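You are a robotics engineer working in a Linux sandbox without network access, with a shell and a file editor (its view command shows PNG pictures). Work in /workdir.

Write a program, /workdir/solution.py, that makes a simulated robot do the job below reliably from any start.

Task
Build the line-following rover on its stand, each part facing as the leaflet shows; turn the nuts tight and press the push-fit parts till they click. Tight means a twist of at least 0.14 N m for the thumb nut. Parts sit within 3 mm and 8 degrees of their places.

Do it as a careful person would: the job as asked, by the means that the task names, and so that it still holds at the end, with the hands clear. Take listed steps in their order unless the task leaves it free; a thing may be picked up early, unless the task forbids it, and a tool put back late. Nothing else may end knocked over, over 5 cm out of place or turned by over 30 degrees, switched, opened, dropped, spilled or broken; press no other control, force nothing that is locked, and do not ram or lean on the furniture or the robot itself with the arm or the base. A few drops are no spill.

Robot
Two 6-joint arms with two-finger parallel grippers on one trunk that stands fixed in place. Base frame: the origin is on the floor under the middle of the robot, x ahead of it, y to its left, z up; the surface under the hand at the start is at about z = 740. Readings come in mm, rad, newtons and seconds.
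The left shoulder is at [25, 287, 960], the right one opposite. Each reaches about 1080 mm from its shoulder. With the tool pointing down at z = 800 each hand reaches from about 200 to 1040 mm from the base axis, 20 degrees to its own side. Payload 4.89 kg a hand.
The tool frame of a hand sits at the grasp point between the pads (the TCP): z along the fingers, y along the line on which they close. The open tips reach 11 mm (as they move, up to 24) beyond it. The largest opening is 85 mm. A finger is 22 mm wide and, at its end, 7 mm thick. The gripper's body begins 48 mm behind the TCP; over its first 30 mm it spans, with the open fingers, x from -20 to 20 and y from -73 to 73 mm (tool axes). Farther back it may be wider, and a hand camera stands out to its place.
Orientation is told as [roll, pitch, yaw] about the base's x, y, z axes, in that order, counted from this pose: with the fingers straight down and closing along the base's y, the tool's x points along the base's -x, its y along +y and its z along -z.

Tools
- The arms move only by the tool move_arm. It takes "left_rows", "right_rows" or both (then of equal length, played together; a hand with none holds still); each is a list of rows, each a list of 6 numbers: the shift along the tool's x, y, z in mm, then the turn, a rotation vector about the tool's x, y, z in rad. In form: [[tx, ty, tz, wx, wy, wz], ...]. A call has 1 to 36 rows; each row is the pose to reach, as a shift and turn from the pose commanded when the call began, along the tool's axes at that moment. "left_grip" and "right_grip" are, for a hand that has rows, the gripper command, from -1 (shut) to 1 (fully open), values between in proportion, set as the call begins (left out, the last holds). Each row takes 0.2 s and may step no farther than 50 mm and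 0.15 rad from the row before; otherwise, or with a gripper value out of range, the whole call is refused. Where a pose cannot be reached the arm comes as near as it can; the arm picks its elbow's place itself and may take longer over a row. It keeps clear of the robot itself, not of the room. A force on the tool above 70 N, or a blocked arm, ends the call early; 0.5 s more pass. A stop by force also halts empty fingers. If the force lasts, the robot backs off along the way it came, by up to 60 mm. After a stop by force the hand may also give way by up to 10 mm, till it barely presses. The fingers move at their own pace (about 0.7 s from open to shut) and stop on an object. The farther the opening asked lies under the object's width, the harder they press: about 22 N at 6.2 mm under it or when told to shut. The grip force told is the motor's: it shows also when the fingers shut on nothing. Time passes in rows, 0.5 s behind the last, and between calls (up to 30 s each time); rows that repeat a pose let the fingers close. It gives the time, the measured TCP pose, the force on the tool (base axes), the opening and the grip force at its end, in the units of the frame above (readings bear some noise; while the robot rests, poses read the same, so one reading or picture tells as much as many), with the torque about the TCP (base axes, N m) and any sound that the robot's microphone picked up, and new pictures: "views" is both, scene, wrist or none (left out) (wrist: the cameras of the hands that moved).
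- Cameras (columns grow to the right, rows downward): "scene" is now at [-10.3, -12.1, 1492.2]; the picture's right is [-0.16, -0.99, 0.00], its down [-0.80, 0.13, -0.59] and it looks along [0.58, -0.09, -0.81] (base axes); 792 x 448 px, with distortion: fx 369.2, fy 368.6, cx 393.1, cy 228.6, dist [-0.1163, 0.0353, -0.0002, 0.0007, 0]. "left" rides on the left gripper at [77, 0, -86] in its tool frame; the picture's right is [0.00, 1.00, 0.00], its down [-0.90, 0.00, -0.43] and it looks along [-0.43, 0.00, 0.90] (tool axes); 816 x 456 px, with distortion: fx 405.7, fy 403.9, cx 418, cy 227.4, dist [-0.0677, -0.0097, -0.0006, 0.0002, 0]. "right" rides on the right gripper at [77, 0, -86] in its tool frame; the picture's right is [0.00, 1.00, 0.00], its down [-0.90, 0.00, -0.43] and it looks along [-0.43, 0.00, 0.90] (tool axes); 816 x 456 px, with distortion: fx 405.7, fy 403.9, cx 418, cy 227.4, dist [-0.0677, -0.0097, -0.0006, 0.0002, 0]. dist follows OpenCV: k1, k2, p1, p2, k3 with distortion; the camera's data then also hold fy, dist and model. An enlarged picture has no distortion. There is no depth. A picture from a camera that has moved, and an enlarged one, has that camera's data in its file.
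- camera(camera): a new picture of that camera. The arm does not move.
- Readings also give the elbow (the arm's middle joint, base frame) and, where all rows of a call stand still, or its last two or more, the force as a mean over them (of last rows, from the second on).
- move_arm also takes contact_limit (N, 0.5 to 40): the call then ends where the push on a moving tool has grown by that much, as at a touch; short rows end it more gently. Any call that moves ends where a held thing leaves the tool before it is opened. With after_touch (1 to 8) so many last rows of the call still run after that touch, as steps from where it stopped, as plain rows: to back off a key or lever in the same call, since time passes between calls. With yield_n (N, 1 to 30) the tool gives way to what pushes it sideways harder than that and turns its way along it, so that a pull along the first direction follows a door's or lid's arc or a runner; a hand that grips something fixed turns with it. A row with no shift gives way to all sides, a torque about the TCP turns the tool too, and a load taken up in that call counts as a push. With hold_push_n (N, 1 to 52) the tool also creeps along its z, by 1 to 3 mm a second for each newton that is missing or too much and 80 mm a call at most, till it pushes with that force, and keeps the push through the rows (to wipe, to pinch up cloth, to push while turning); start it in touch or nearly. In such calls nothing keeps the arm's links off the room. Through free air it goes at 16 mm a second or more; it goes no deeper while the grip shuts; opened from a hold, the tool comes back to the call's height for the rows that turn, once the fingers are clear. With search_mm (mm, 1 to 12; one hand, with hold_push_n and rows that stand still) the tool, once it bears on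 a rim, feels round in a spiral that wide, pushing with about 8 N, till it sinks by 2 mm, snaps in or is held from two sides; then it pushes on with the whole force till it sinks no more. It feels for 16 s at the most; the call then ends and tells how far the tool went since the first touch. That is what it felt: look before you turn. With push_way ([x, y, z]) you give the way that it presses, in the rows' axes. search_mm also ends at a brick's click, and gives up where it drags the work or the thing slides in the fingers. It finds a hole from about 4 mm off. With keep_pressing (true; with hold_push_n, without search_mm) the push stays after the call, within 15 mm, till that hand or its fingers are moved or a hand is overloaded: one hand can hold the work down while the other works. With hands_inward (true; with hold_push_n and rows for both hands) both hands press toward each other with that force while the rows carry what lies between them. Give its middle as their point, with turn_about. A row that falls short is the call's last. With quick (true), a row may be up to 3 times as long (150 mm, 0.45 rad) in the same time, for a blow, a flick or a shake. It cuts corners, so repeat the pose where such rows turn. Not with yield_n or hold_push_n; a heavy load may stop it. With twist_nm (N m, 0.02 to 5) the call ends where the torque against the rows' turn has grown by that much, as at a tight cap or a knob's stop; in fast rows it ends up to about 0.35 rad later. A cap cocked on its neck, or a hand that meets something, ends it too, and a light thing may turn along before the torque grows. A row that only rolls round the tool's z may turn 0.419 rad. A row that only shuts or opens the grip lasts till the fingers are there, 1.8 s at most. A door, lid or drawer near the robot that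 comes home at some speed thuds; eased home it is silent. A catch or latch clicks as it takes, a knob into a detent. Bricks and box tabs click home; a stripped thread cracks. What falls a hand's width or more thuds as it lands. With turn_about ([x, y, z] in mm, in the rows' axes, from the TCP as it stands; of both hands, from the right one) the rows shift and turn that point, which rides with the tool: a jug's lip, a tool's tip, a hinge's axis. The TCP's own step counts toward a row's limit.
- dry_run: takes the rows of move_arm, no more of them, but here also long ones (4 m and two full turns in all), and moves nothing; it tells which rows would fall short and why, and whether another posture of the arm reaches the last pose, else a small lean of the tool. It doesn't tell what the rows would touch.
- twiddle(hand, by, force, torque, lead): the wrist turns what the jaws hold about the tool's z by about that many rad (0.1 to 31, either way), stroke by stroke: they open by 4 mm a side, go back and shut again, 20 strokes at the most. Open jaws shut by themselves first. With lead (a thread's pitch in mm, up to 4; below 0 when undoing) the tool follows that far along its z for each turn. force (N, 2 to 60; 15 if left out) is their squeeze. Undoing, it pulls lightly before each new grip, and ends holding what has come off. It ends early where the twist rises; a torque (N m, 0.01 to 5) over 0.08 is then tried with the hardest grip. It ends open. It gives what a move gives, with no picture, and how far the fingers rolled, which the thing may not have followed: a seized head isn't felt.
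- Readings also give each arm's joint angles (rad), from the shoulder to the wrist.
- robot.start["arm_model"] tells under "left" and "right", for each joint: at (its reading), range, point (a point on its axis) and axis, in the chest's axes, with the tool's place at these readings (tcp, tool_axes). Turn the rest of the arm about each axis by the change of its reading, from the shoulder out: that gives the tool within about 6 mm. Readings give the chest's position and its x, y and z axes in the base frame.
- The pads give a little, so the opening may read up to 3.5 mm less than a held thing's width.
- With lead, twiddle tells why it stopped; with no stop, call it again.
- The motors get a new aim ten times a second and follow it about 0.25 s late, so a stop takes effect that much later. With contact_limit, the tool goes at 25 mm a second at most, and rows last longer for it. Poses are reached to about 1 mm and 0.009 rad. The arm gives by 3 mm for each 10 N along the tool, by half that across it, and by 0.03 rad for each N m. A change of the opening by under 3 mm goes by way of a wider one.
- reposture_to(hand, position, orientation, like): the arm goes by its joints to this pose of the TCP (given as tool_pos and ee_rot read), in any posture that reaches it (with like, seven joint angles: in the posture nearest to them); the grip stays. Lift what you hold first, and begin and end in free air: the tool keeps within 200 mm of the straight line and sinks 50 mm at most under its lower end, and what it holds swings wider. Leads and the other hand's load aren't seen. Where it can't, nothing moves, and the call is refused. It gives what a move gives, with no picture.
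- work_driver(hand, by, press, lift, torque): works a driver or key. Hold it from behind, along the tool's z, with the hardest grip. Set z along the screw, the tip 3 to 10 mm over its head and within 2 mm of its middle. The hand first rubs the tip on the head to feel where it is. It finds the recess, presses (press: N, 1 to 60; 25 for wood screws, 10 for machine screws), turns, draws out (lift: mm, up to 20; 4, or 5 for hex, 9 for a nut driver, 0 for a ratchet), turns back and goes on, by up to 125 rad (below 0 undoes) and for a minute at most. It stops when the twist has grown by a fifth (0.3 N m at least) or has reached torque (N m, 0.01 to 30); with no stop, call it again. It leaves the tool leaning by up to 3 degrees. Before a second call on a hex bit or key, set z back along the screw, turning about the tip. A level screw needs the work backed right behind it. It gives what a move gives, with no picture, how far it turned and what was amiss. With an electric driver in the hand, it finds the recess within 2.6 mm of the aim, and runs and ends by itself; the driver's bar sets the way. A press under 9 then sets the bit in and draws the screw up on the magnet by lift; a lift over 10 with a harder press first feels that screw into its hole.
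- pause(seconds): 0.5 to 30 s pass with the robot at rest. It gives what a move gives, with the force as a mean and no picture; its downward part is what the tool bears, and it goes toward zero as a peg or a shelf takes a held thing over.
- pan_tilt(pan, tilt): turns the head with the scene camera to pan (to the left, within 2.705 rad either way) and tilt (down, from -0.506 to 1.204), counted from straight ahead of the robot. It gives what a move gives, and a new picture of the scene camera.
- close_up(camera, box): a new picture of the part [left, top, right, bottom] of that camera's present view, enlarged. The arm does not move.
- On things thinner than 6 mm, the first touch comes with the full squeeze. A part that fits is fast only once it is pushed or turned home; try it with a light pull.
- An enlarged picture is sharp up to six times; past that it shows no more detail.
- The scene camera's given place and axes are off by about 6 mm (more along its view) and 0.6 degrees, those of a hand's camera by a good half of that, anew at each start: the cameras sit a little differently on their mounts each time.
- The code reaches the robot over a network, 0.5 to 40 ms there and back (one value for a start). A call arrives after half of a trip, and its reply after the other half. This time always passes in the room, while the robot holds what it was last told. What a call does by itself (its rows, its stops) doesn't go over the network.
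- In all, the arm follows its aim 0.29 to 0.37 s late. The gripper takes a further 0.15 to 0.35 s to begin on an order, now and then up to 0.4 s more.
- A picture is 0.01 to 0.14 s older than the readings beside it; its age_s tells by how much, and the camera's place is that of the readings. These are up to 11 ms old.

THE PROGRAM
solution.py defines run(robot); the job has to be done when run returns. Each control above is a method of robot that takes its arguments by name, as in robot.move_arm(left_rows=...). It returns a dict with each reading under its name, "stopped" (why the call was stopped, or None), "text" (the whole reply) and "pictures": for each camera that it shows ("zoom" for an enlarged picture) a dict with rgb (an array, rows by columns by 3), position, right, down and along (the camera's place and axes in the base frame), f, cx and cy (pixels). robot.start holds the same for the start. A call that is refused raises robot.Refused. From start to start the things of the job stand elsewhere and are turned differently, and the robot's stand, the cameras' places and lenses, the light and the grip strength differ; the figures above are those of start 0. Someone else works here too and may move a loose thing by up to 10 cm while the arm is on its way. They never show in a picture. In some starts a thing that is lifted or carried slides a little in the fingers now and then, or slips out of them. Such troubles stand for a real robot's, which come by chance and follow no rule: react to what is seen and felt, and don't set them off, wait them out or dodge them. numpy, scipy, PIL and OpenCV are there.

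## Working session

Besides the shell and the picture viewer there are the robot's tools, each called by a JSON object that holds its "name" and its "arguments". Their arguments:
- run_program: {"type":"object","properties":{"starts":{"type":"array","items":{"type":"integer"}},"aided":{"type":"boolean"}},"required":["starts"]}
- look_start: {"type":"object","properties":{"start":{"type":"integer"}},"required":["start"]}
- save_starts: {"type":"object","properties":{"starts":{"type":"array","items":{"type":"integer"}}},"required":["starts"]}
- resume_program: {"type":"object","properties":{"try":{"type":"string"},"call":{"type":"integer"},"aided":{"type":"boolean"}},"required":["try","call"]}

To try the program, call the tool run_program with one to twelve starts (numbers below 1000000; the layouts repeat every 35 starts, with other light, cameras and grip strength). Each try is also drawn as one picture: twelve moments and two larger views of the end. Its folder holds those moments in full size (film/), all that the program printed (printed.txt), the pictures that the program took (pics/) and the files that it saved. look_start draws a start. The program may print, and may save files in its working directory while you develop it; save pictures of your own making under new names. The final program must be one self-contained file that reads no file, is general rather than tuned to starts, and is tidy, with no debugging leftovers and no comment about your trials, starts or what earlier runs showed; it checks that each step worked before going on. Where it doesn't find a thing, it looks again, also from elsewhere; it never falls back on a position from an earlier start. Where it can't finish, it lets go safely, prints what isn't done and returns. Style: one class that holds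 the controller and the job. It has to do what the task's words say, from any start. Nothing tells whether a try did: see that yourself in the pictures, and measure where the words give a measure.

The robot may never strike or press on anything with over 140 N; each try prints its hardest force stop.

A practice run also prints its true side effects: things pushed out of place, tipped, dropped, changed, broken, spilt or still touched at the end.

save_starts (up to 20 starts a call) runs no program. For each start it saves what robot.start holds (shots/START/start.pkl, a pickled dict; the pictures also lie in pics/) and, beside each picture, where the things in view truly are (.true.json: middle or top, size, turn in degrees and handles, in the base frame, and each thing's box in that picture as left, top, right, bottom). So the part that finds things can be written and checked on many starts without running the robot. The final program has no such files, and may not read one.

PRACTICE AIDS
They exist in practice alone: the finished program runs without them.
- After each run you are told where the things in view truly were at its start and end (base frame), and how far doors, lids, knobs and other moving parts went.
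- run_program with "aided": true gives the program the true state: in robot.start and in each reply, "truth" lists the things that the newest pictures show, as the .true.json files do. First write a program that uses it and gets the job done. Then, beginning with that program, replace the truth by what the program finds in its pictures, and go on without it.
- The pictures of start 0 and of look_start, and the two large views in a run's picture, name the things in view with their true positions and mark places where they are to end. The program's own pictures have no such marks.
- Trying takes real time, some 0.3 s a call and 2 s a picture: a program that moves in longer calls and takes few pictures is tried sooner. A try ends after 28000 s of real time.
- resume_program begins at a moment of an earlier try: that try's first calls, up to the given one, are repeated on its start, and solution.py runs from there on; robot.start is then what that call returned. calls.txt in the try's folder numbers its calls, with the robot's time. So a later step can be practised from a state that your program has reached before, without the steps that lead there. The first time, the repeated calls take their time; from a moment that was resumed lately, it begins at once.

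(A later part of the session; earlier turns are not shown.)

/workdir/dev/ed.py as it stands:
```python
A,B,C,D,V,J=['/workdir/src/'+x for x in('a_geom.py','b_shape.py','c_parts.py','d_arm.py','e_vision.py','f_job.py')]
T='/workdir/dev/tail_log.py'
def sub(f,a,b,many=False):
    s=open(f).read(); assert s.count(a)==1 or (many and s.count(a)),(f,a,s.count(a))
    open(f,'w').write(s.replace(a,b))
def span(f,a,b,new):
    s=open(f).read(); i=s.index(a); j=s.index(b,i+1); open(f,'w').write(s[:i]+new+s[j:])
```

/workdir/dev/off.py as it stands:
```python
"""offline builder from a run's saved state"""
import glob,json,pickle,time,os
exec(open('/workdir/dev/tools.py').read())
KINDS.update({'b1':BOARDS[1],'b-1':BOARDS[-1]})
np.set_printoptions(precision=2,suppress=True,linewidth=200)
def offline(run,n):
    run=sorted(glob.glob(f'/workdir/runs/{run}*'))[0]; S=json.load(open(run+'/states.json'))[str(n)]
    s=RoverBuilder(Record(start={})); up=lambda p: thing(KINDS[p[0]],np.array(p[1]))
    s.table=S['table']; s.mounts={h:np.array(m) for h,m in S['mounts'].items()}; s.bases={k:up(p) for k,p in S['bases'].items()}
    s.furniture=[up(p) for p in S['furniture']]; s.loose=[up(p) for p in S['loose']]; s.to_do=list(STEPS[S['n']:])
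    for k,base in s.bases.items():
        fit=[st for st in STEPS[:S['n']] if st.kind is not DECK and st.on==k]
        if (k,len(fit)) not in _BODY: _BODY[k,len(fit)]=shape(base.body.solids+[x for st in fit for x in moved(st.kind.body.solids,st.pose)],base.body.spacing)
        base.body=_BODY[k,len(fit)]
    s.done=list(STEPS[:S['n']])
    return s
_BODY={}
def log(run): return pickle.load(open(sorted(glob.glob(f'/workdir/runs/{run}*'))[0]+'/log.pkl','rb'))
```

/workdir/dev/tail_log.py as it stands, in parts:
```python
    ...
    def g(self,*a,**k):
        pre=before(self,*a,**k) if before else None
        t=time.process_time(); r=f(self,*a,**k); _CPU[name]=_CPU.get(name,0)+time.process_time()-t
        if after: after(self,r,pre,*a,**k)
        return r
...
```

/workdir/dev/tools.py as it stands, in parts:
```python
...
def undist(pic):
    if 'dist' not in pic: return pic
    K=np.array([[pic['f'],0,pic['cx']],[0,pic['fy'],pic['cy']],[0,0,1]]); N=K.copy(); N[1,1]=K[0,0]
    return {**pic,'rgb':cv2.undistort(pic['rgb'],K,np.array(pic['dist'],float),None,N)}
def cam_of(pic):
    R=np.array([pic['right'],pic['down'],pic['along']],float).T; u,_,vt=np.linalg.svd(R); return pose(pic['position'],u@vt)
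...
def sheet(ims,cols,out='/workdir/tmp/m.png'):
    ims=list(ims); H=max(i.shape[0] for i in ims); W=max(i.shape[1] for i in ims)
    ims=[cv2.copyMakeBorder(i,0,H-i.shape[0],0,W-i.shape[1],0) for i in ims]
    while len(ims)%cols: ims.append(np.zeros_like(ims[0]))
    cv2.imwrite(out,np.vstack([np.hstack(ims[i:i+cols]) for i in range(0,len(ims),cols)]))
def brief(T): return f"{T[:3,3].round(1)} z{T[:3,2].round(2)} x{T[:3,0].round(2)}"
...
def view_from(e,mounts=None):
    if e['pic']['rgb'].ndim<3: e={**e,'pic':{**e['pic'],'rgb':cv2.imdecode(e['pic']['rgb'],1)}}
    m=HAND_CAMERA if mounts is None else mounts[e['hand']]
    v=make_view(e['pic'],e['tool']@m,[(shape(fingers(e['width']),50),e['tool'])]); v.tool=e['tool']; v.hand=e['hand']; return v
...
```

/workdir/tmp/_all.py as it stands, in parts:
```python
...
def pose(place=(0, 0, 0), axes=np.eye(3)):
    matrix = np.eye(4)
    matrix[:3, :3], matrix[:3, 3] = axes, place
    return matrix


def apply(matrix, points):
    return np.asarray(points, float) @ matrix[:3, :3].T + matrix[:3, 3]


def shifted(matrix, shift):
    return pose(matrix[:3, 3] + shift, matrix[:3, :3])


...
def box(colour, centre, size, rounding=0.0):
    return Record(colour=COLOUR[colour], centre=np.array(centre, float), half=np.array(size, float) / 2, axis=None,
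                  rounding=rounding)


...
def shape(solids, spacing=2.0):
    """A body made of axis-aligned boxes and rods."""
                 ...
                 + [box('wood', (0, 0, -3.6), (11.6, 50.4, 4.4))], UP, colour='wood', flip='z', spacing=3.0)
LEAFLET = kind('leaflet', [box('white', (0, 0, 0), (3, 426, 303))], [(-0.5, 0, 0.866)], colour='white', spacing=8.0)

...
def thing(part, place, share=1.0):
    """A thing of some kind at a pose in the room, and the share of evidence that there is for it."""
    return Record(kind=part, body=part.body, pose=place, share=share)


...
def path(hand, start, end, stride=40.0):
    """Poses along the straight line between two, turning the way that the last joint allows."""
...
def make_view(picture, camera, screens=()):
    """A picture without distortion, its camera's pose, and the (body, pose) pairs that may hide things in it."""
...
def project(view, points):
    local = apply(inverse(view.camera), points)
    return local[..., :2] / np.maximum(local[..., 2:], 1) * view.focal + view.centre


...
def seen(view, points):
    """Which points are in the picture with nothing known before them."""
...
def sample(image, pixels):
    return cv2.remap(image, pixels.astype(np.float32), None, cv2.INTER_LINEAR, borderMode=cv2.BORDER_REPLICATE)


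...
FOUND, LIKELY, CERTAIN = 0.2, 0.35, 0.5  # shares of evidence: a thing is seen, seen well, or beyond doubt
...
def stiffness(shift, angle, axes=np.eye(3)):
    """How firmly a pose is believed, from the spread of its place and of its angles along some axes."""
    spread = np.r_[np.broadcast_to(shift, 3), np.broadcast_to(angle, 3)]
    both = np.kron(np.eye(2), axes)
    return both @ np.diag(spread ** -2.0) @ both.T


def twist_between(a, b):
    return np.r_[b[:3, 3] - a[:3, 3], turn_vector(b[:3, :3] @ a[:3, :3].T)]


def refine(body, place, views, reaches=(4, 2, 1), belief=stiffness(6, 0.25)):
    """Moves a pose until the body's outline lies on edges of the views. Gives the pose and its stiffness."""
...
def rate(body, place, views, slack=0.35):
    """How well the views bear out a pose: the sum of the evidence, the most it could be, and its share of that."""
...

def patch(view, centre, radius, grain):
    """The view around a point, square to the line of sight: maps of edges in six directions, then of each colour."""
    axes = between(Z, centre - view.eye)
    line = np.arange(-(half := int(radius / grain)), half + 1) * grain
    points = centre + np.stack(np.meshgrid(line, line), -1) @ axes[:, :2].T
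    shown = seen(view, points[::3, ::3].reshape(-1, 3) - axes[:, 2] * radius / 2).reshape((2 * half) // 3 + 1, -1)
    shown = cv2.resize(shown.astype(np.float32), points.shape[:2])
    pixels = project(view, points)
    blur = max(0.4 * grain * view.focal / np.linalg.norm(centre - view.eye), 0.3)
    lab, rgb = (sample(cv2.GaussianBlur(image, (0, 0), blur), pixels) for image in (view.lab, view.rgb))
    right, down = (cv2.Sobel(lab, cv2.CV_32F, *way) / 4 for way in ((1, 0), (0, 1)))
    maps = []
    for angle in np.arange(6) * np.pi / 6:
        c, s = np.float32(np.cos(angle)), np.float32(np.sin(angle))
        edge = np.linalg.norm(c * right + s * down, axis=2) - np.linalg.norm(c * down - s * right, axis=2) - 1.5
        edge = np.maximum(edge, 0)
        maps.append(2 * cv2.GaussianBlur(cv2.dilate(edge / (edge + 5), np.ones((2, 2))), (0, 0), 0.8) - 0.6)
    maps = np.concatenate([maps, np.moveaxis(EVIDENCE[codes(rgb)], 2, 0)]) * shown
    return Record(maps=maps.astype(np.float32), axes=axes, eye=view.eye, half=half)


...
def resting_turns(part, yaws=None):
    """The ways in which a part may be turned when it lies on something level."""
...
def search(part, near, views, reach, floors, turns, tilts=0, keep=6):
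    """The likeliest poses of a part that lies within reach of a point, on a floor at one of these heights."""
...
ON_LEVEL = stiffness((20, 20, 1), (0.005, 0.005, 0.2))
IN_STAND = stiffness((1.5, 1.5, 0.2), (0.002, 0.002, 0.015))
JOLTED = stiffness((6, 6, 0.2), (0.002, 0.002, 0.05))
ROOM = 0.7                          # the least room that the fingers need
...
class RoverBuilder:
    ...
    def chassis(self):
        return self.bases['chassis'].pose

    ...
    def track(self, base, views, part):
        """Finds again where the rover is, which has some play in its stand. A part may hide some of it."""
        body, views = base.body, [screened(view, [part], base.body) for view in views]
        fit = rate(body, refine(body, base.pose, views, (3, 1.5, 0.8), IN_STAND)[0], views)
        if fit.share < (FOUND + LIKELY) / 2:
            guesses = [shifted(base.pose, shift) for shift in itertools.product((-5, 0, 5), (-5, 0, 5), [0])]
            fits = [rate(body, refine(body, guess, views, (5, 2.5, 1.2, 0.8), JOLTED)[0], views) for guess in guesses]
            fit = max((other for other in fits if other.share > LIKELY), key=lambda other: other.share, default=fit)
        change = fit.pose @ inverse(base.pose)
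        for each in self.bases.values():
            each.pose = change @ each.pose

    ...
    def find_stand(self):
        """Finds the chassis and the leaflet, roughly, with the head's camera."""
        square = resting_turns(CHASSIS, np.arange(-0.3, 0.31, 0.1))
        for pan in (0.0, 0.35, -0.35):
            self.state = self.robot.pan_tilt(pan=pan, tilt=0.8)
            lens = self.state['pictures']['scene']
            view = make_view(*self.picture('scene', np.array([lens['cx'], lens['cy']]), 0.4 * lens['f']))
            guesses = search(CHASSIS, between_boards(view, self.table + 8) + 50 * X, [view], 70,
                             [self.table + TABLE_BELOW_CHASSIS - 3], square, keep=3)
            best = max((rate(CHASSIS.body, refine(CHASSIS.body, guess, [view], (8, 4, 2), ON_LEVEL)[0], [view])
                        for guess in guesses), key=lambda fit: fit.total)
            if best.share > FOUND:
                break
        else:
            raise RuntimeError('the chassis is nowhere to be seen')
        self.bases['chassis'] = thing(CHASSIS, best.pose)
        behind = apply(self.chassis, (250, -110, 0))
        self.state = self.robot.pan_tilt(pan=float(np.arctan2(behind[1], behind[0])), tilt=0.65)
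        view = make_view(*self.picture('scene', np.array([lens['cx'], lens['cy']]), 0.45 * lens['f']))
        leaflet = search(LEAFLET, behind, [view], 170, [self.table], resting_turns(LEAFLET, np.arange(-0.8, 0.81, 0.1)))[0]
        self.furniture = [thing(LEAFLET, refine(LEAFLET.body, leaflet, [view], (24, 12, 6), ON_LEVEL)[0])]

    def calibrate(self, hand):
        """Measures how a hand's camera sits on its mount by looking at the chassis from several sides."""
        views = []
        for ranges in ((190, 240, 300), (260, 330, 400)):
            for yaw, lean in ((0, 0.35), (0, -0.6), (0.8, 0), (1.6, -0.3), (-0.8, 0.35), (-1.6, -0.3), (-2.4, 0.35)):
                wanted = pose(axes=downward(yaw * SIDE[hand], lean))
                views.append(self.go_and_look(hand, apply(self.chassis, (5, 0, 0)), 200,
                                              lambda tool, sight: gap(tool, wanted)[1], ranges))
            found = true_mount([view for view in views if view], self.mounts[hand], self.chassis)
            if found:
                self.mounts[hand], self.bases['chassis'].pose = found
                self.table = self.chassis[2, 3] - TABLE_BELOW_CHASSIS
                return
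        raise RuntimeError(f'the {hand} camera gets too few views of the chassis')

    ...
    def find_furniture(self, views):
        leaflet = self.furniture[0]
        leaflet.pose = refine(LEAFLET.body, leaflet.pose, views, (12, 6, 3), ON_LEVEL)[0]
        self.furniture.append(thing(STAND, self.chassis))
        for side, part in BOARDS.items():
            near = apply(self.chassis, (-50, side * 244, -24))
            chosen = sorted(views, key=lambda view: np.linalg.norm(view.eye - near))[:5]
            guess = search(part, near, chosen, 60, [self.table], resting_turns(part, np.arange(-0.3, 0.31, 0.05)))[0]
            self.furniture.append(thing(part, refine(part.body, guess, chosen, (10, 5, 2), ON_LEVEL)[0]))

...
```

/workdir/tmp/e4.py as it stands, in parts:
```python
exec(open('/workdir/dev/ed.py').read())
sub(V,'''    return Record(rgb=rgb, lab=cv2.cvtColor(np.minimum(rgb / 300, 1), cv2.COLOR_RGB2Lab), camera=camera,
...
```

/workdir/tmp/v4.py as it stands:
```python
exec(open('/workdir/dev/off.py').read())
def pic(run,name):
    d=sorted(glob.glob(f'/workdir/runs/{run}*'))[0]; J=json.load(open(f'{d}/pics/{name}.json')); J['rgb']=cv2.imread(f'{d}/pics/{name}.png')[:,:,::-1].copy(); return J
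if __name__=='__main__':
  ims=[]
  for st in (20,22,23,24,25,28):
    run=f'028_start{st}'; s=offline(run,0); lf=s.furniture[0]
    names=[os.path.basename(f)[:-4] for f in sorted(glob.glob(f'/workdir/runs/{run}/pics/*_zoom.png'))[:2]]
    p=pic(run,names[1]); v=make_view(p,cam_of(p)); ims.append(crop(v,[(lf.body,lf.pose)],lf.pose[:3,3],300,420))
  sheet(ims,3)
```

View /workdir/tmp/m.png

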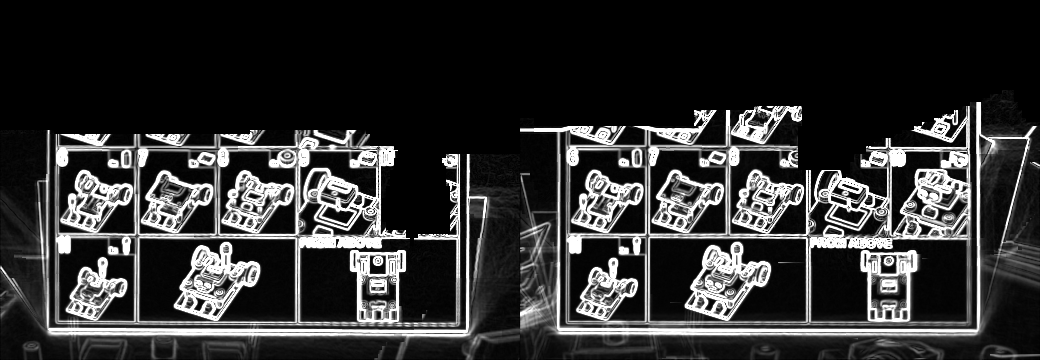

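```bash
cd /workdir && cat > tmp/e5.py <<'EOF'
exec(open('/workdir/dev/ed.py').read())
sub(C,"[box('white', (0, 0, 0), (3, 426, 303))], [(-0.5, 0, 0.866)], colour='white', spacing=8.0)",
      "[box('white', (1.5, 0, 0), (3, 420, 297))], [(-0.5, 0, 0.866)], colour='white', spacing=4.0)")
sub(V,'''def patch(view''','''def refine_widely(body, place, views, stride, belief):
    """The best fit that is reached from a pose, or from a stride beside it on the level."""
    guesses = [shifted(place, stride * np.array([x, y, 0])) for x, y in itertools.product((-1, 0, 1), repeat=2)]
    reaches = stride * np.array([1, 0.5, 0.25, 0.15])
    return max((rate(body, refine(body, guess, views, reaches, belief)[0], views, stride / 14) for guess in guesses),
               key=lambda fit: fit.total)


def patch(view''')
span(J,"            guesses = [shifted(base.pose, shift) for","        change = fit.pose",'''            jolted = refine_widely(body, base.pose, views, 5, JOLTED)
            fit = jolted if jolted.share > LIKELY else fit
''')
sub(J,'''JOLTED = ''','''UPRIGHT = stiffness((20, 20, 0.02), (1e-4, 1e-4, 0.2))
JOLTED = ''')
span(J,"        leaflet = search(LEAFLET","    def calibrate(",'''        turns = resting_turns(LEAFLET, np.arange(-0.8, 0.81, 0.1))
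        leaflet = search(LEAFLET, behind, [view], 170, [self.table + 4], turns)[0]
        self.furniture = [thing(LEAFLET, refine(LEAFLET.body, leaflet, [view], (24, 12, 6), UPRIGHT)[0])]

''')
sub(J,"leaflet.pose = refine(LEAFLET.body, leaflet.pose, views, (12, 6, 3), ON_LEVEL)[0]","leaflet.pose = refine_widely(LEAFLET.body, leaflet.pose, views, 14, UPRIGHT).pose")
EOF
python tmp/e5.py; cat > tmp/v8.py <<'EOF'
__name__='x'; exec(open('/workdir/tmp/v4.py').read())
def check(P,V):
    P=P@pose((0,0,-148.5)); ys,zs=np.meshgrid(np.arange(240,-241,-1.0),np.arange(130,-31,-1.0)); G=apply(P,np.stack([0*ys,ys,zs],-1)); acc=[]
    for v in V:
        ok=seen(v,G[::4,::4].reshape(-1,3)).reshape(G[::4,::4].shape[:2]); ok=cv2.erode(cv2.resize(ok.astype(np.uint8),G.shape[1::-1],interpolation=0),np.ones((21,21)))>0
        im=sample(v.lab,project(v,G)); g=np.hypot(cv2.Sobel(im[...,0],5,1,0),cv2.Sobel(im[...,0],5,0,1)); g[~ok]=np.nan; acc.append(g)
    m=np.nan_to_num(np.nanmean(acc,0)); p=m[10:120].mean(0)
    return 'L',240-p[:60].argmax(),'R',240-(420+p[420:].argmax()),'bottom',[130-(100+m[100:,a:a+120].mean(1).argmax()) for a in (40,320)]
for run in sys.argv[1:]:
    s=offline(run,0); L=log(run); t0=time.process_time()
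    names=[os.path.basename(f)[:-4] for f in sorted(glob.glob(f'/workdir/runs/{run}/pics/*_zoom.png'))[:2]]
    p=pic(run,names[1]); view=make_view(p,cam_of(p)); behind=apply(s.chassis,(250,-110,0))
    P=search(LEAFLET, behind, [view], 170, [744], resting_turns(LEAFLET, np.arange(-0.8, 0.81, 0.1)))[0]
    P=refine(LEAFLET.body, P, [view], (24, 12, 6), UPRIGHT)[0]
    V=[view_from(e,L['mounts']) for e in L['log'][:30] if e['radius']==400]
    f=refine_widely(LEAFLET.body,P,V,14,UPRIGHT)
    print(run,brief(f.pose),'from scene',(twist_between(P,f.pose)*[1,1,1,57,57,57])[[0,1,5]].round(1),round(f.share,2),round(time.process_time()-t0),*map(str,check(f.pose,V)),flush=True)
EOF
(python tmp/v8.py 028_start2{0,1,2,3,4} > tmp/a.txt 2>/dev/null & python tmp/v8.py 028_start2{5,6,7,8,9} > tmp/b.txt 2>/dev/null; wait); cat tmp/a.txt tmp/b.txt | sed 's/np.int64//g'
cat > tmp/v9.py <<'EOF'
__name__='x'; exec(open('/workdir/tmp/v4.py').read())
ims=[]
for st in (20,22,23,24,26,29):
    run=f'028_start{st}'; s=offline(run,0); p=undist(pic(run,'004_scene')); v=make_view(p,cam_of(p)); c=s.chassis[:3,3]
    ys,xs=np.meshgrid(np.arange(1100,-1100,-3.5),np.arange(700,-300,-3.5)); G=np.stack([xs+c[0],ys+c[1],0*xs+740],-1)
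    im=sample(v.rgb,project(v,G))[...,::-1].copy()
    for y in (-600,-450,450,600): cv2.line(im,(int((1100-y)/3.5),0),(int((1100-y)/3.5),300),(0,0,255),1)
    cv2.line(im,(0,int(400/3.5)),(700,int(400/3.5)),(0,0,255),1); ims.append(im)
sheet(ims,2)
EOF
python tmp/v9.py
```

```text
028_start20 [ 909.6 -142.9  874.2] z[ 0.5  -0.04  0.87] x[ 0.86 -0.08 -0.5 ] from scene [-13.2  -4.6  -1.1] 0.26 8 L 210 R -210 bottom [(0), (0)]
028_start21 [ 900.5 -162.   874.1] z[ 0.5  -0.02  0.87] x[ 0.87 -0.03 -0.5 ] from scene [-3.1 -3.   0.6] 0.28 8 L 210 R -210 bottom [(0), (0)]
028_start22 [876.3  57.1 874.1] z[0.5  0.04 0.87] x[ 0.86  0.08 -0.5 ] from scene [ 3.8  3.  -0.6] 0.19 8 L 210 R -210 bottom [(0), (0)]
028_start23 [1032.7 -116.6  874.1] z[ 0.5  -0.02  0.87] x[ 0.87 -0.04 -0.5 ] from scene [24.8 -2.9  0.1] 0.21 8 L 210 R -210 bottom [(0), (0)]
028_start24 [916.7  30.4 874.2] z[0.5  0.   0.87] x[ 0.87  0.   -0.5 ] from scene [-21.   -9.9  -0. ] 0.29 9 L 210 R -210 bottom [(0), (0)]
028_start25 [987.4 -31.9 874.1] z[0.5  0.05 0.87] x[ 0.86  0.08 -0.5 ] from scene [ 3.3  6.1 -0.6] 0.15 8 L 210 R -210 bottom [(0), (0)]
028_start26 [ 843.  -120.8  874.1] z[ 0.5  -0.01  0.87] x[ 0.87 -0.02 -0.5 ] from scene [12.6  3.1 -0.5] 0.11 8 L 210 R -210 bottom [(0), (0)]
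028_start27 [ 963.7 -169.6  874.1] z[ 0.5  -0.05  0.87] x[ 0.86 -0.09 -0.5 ] from scene [-15.4   2.    0.8] 0.26 8 L 210 R -210 bottom [(0), (0)]
028_start28 [ 916.5 -165.7  874.2] z[ 0.5  -0.03  0.87] x[ 0.86 -0.05 -0.5 ] from scene [-1.5 12.8  0.7] 0.12 8 L 210 R -210 bottom [(0), (0)]
028_start29 [ 993.5 -127.5  874.1] z[0.5  0.01 0.87] x[ 0.87  0.02 -0.5 ] from scene [-4.1 -1.2 -0.8] 0.12 9 L 210 R -210 bottom [(0), (0)]
```

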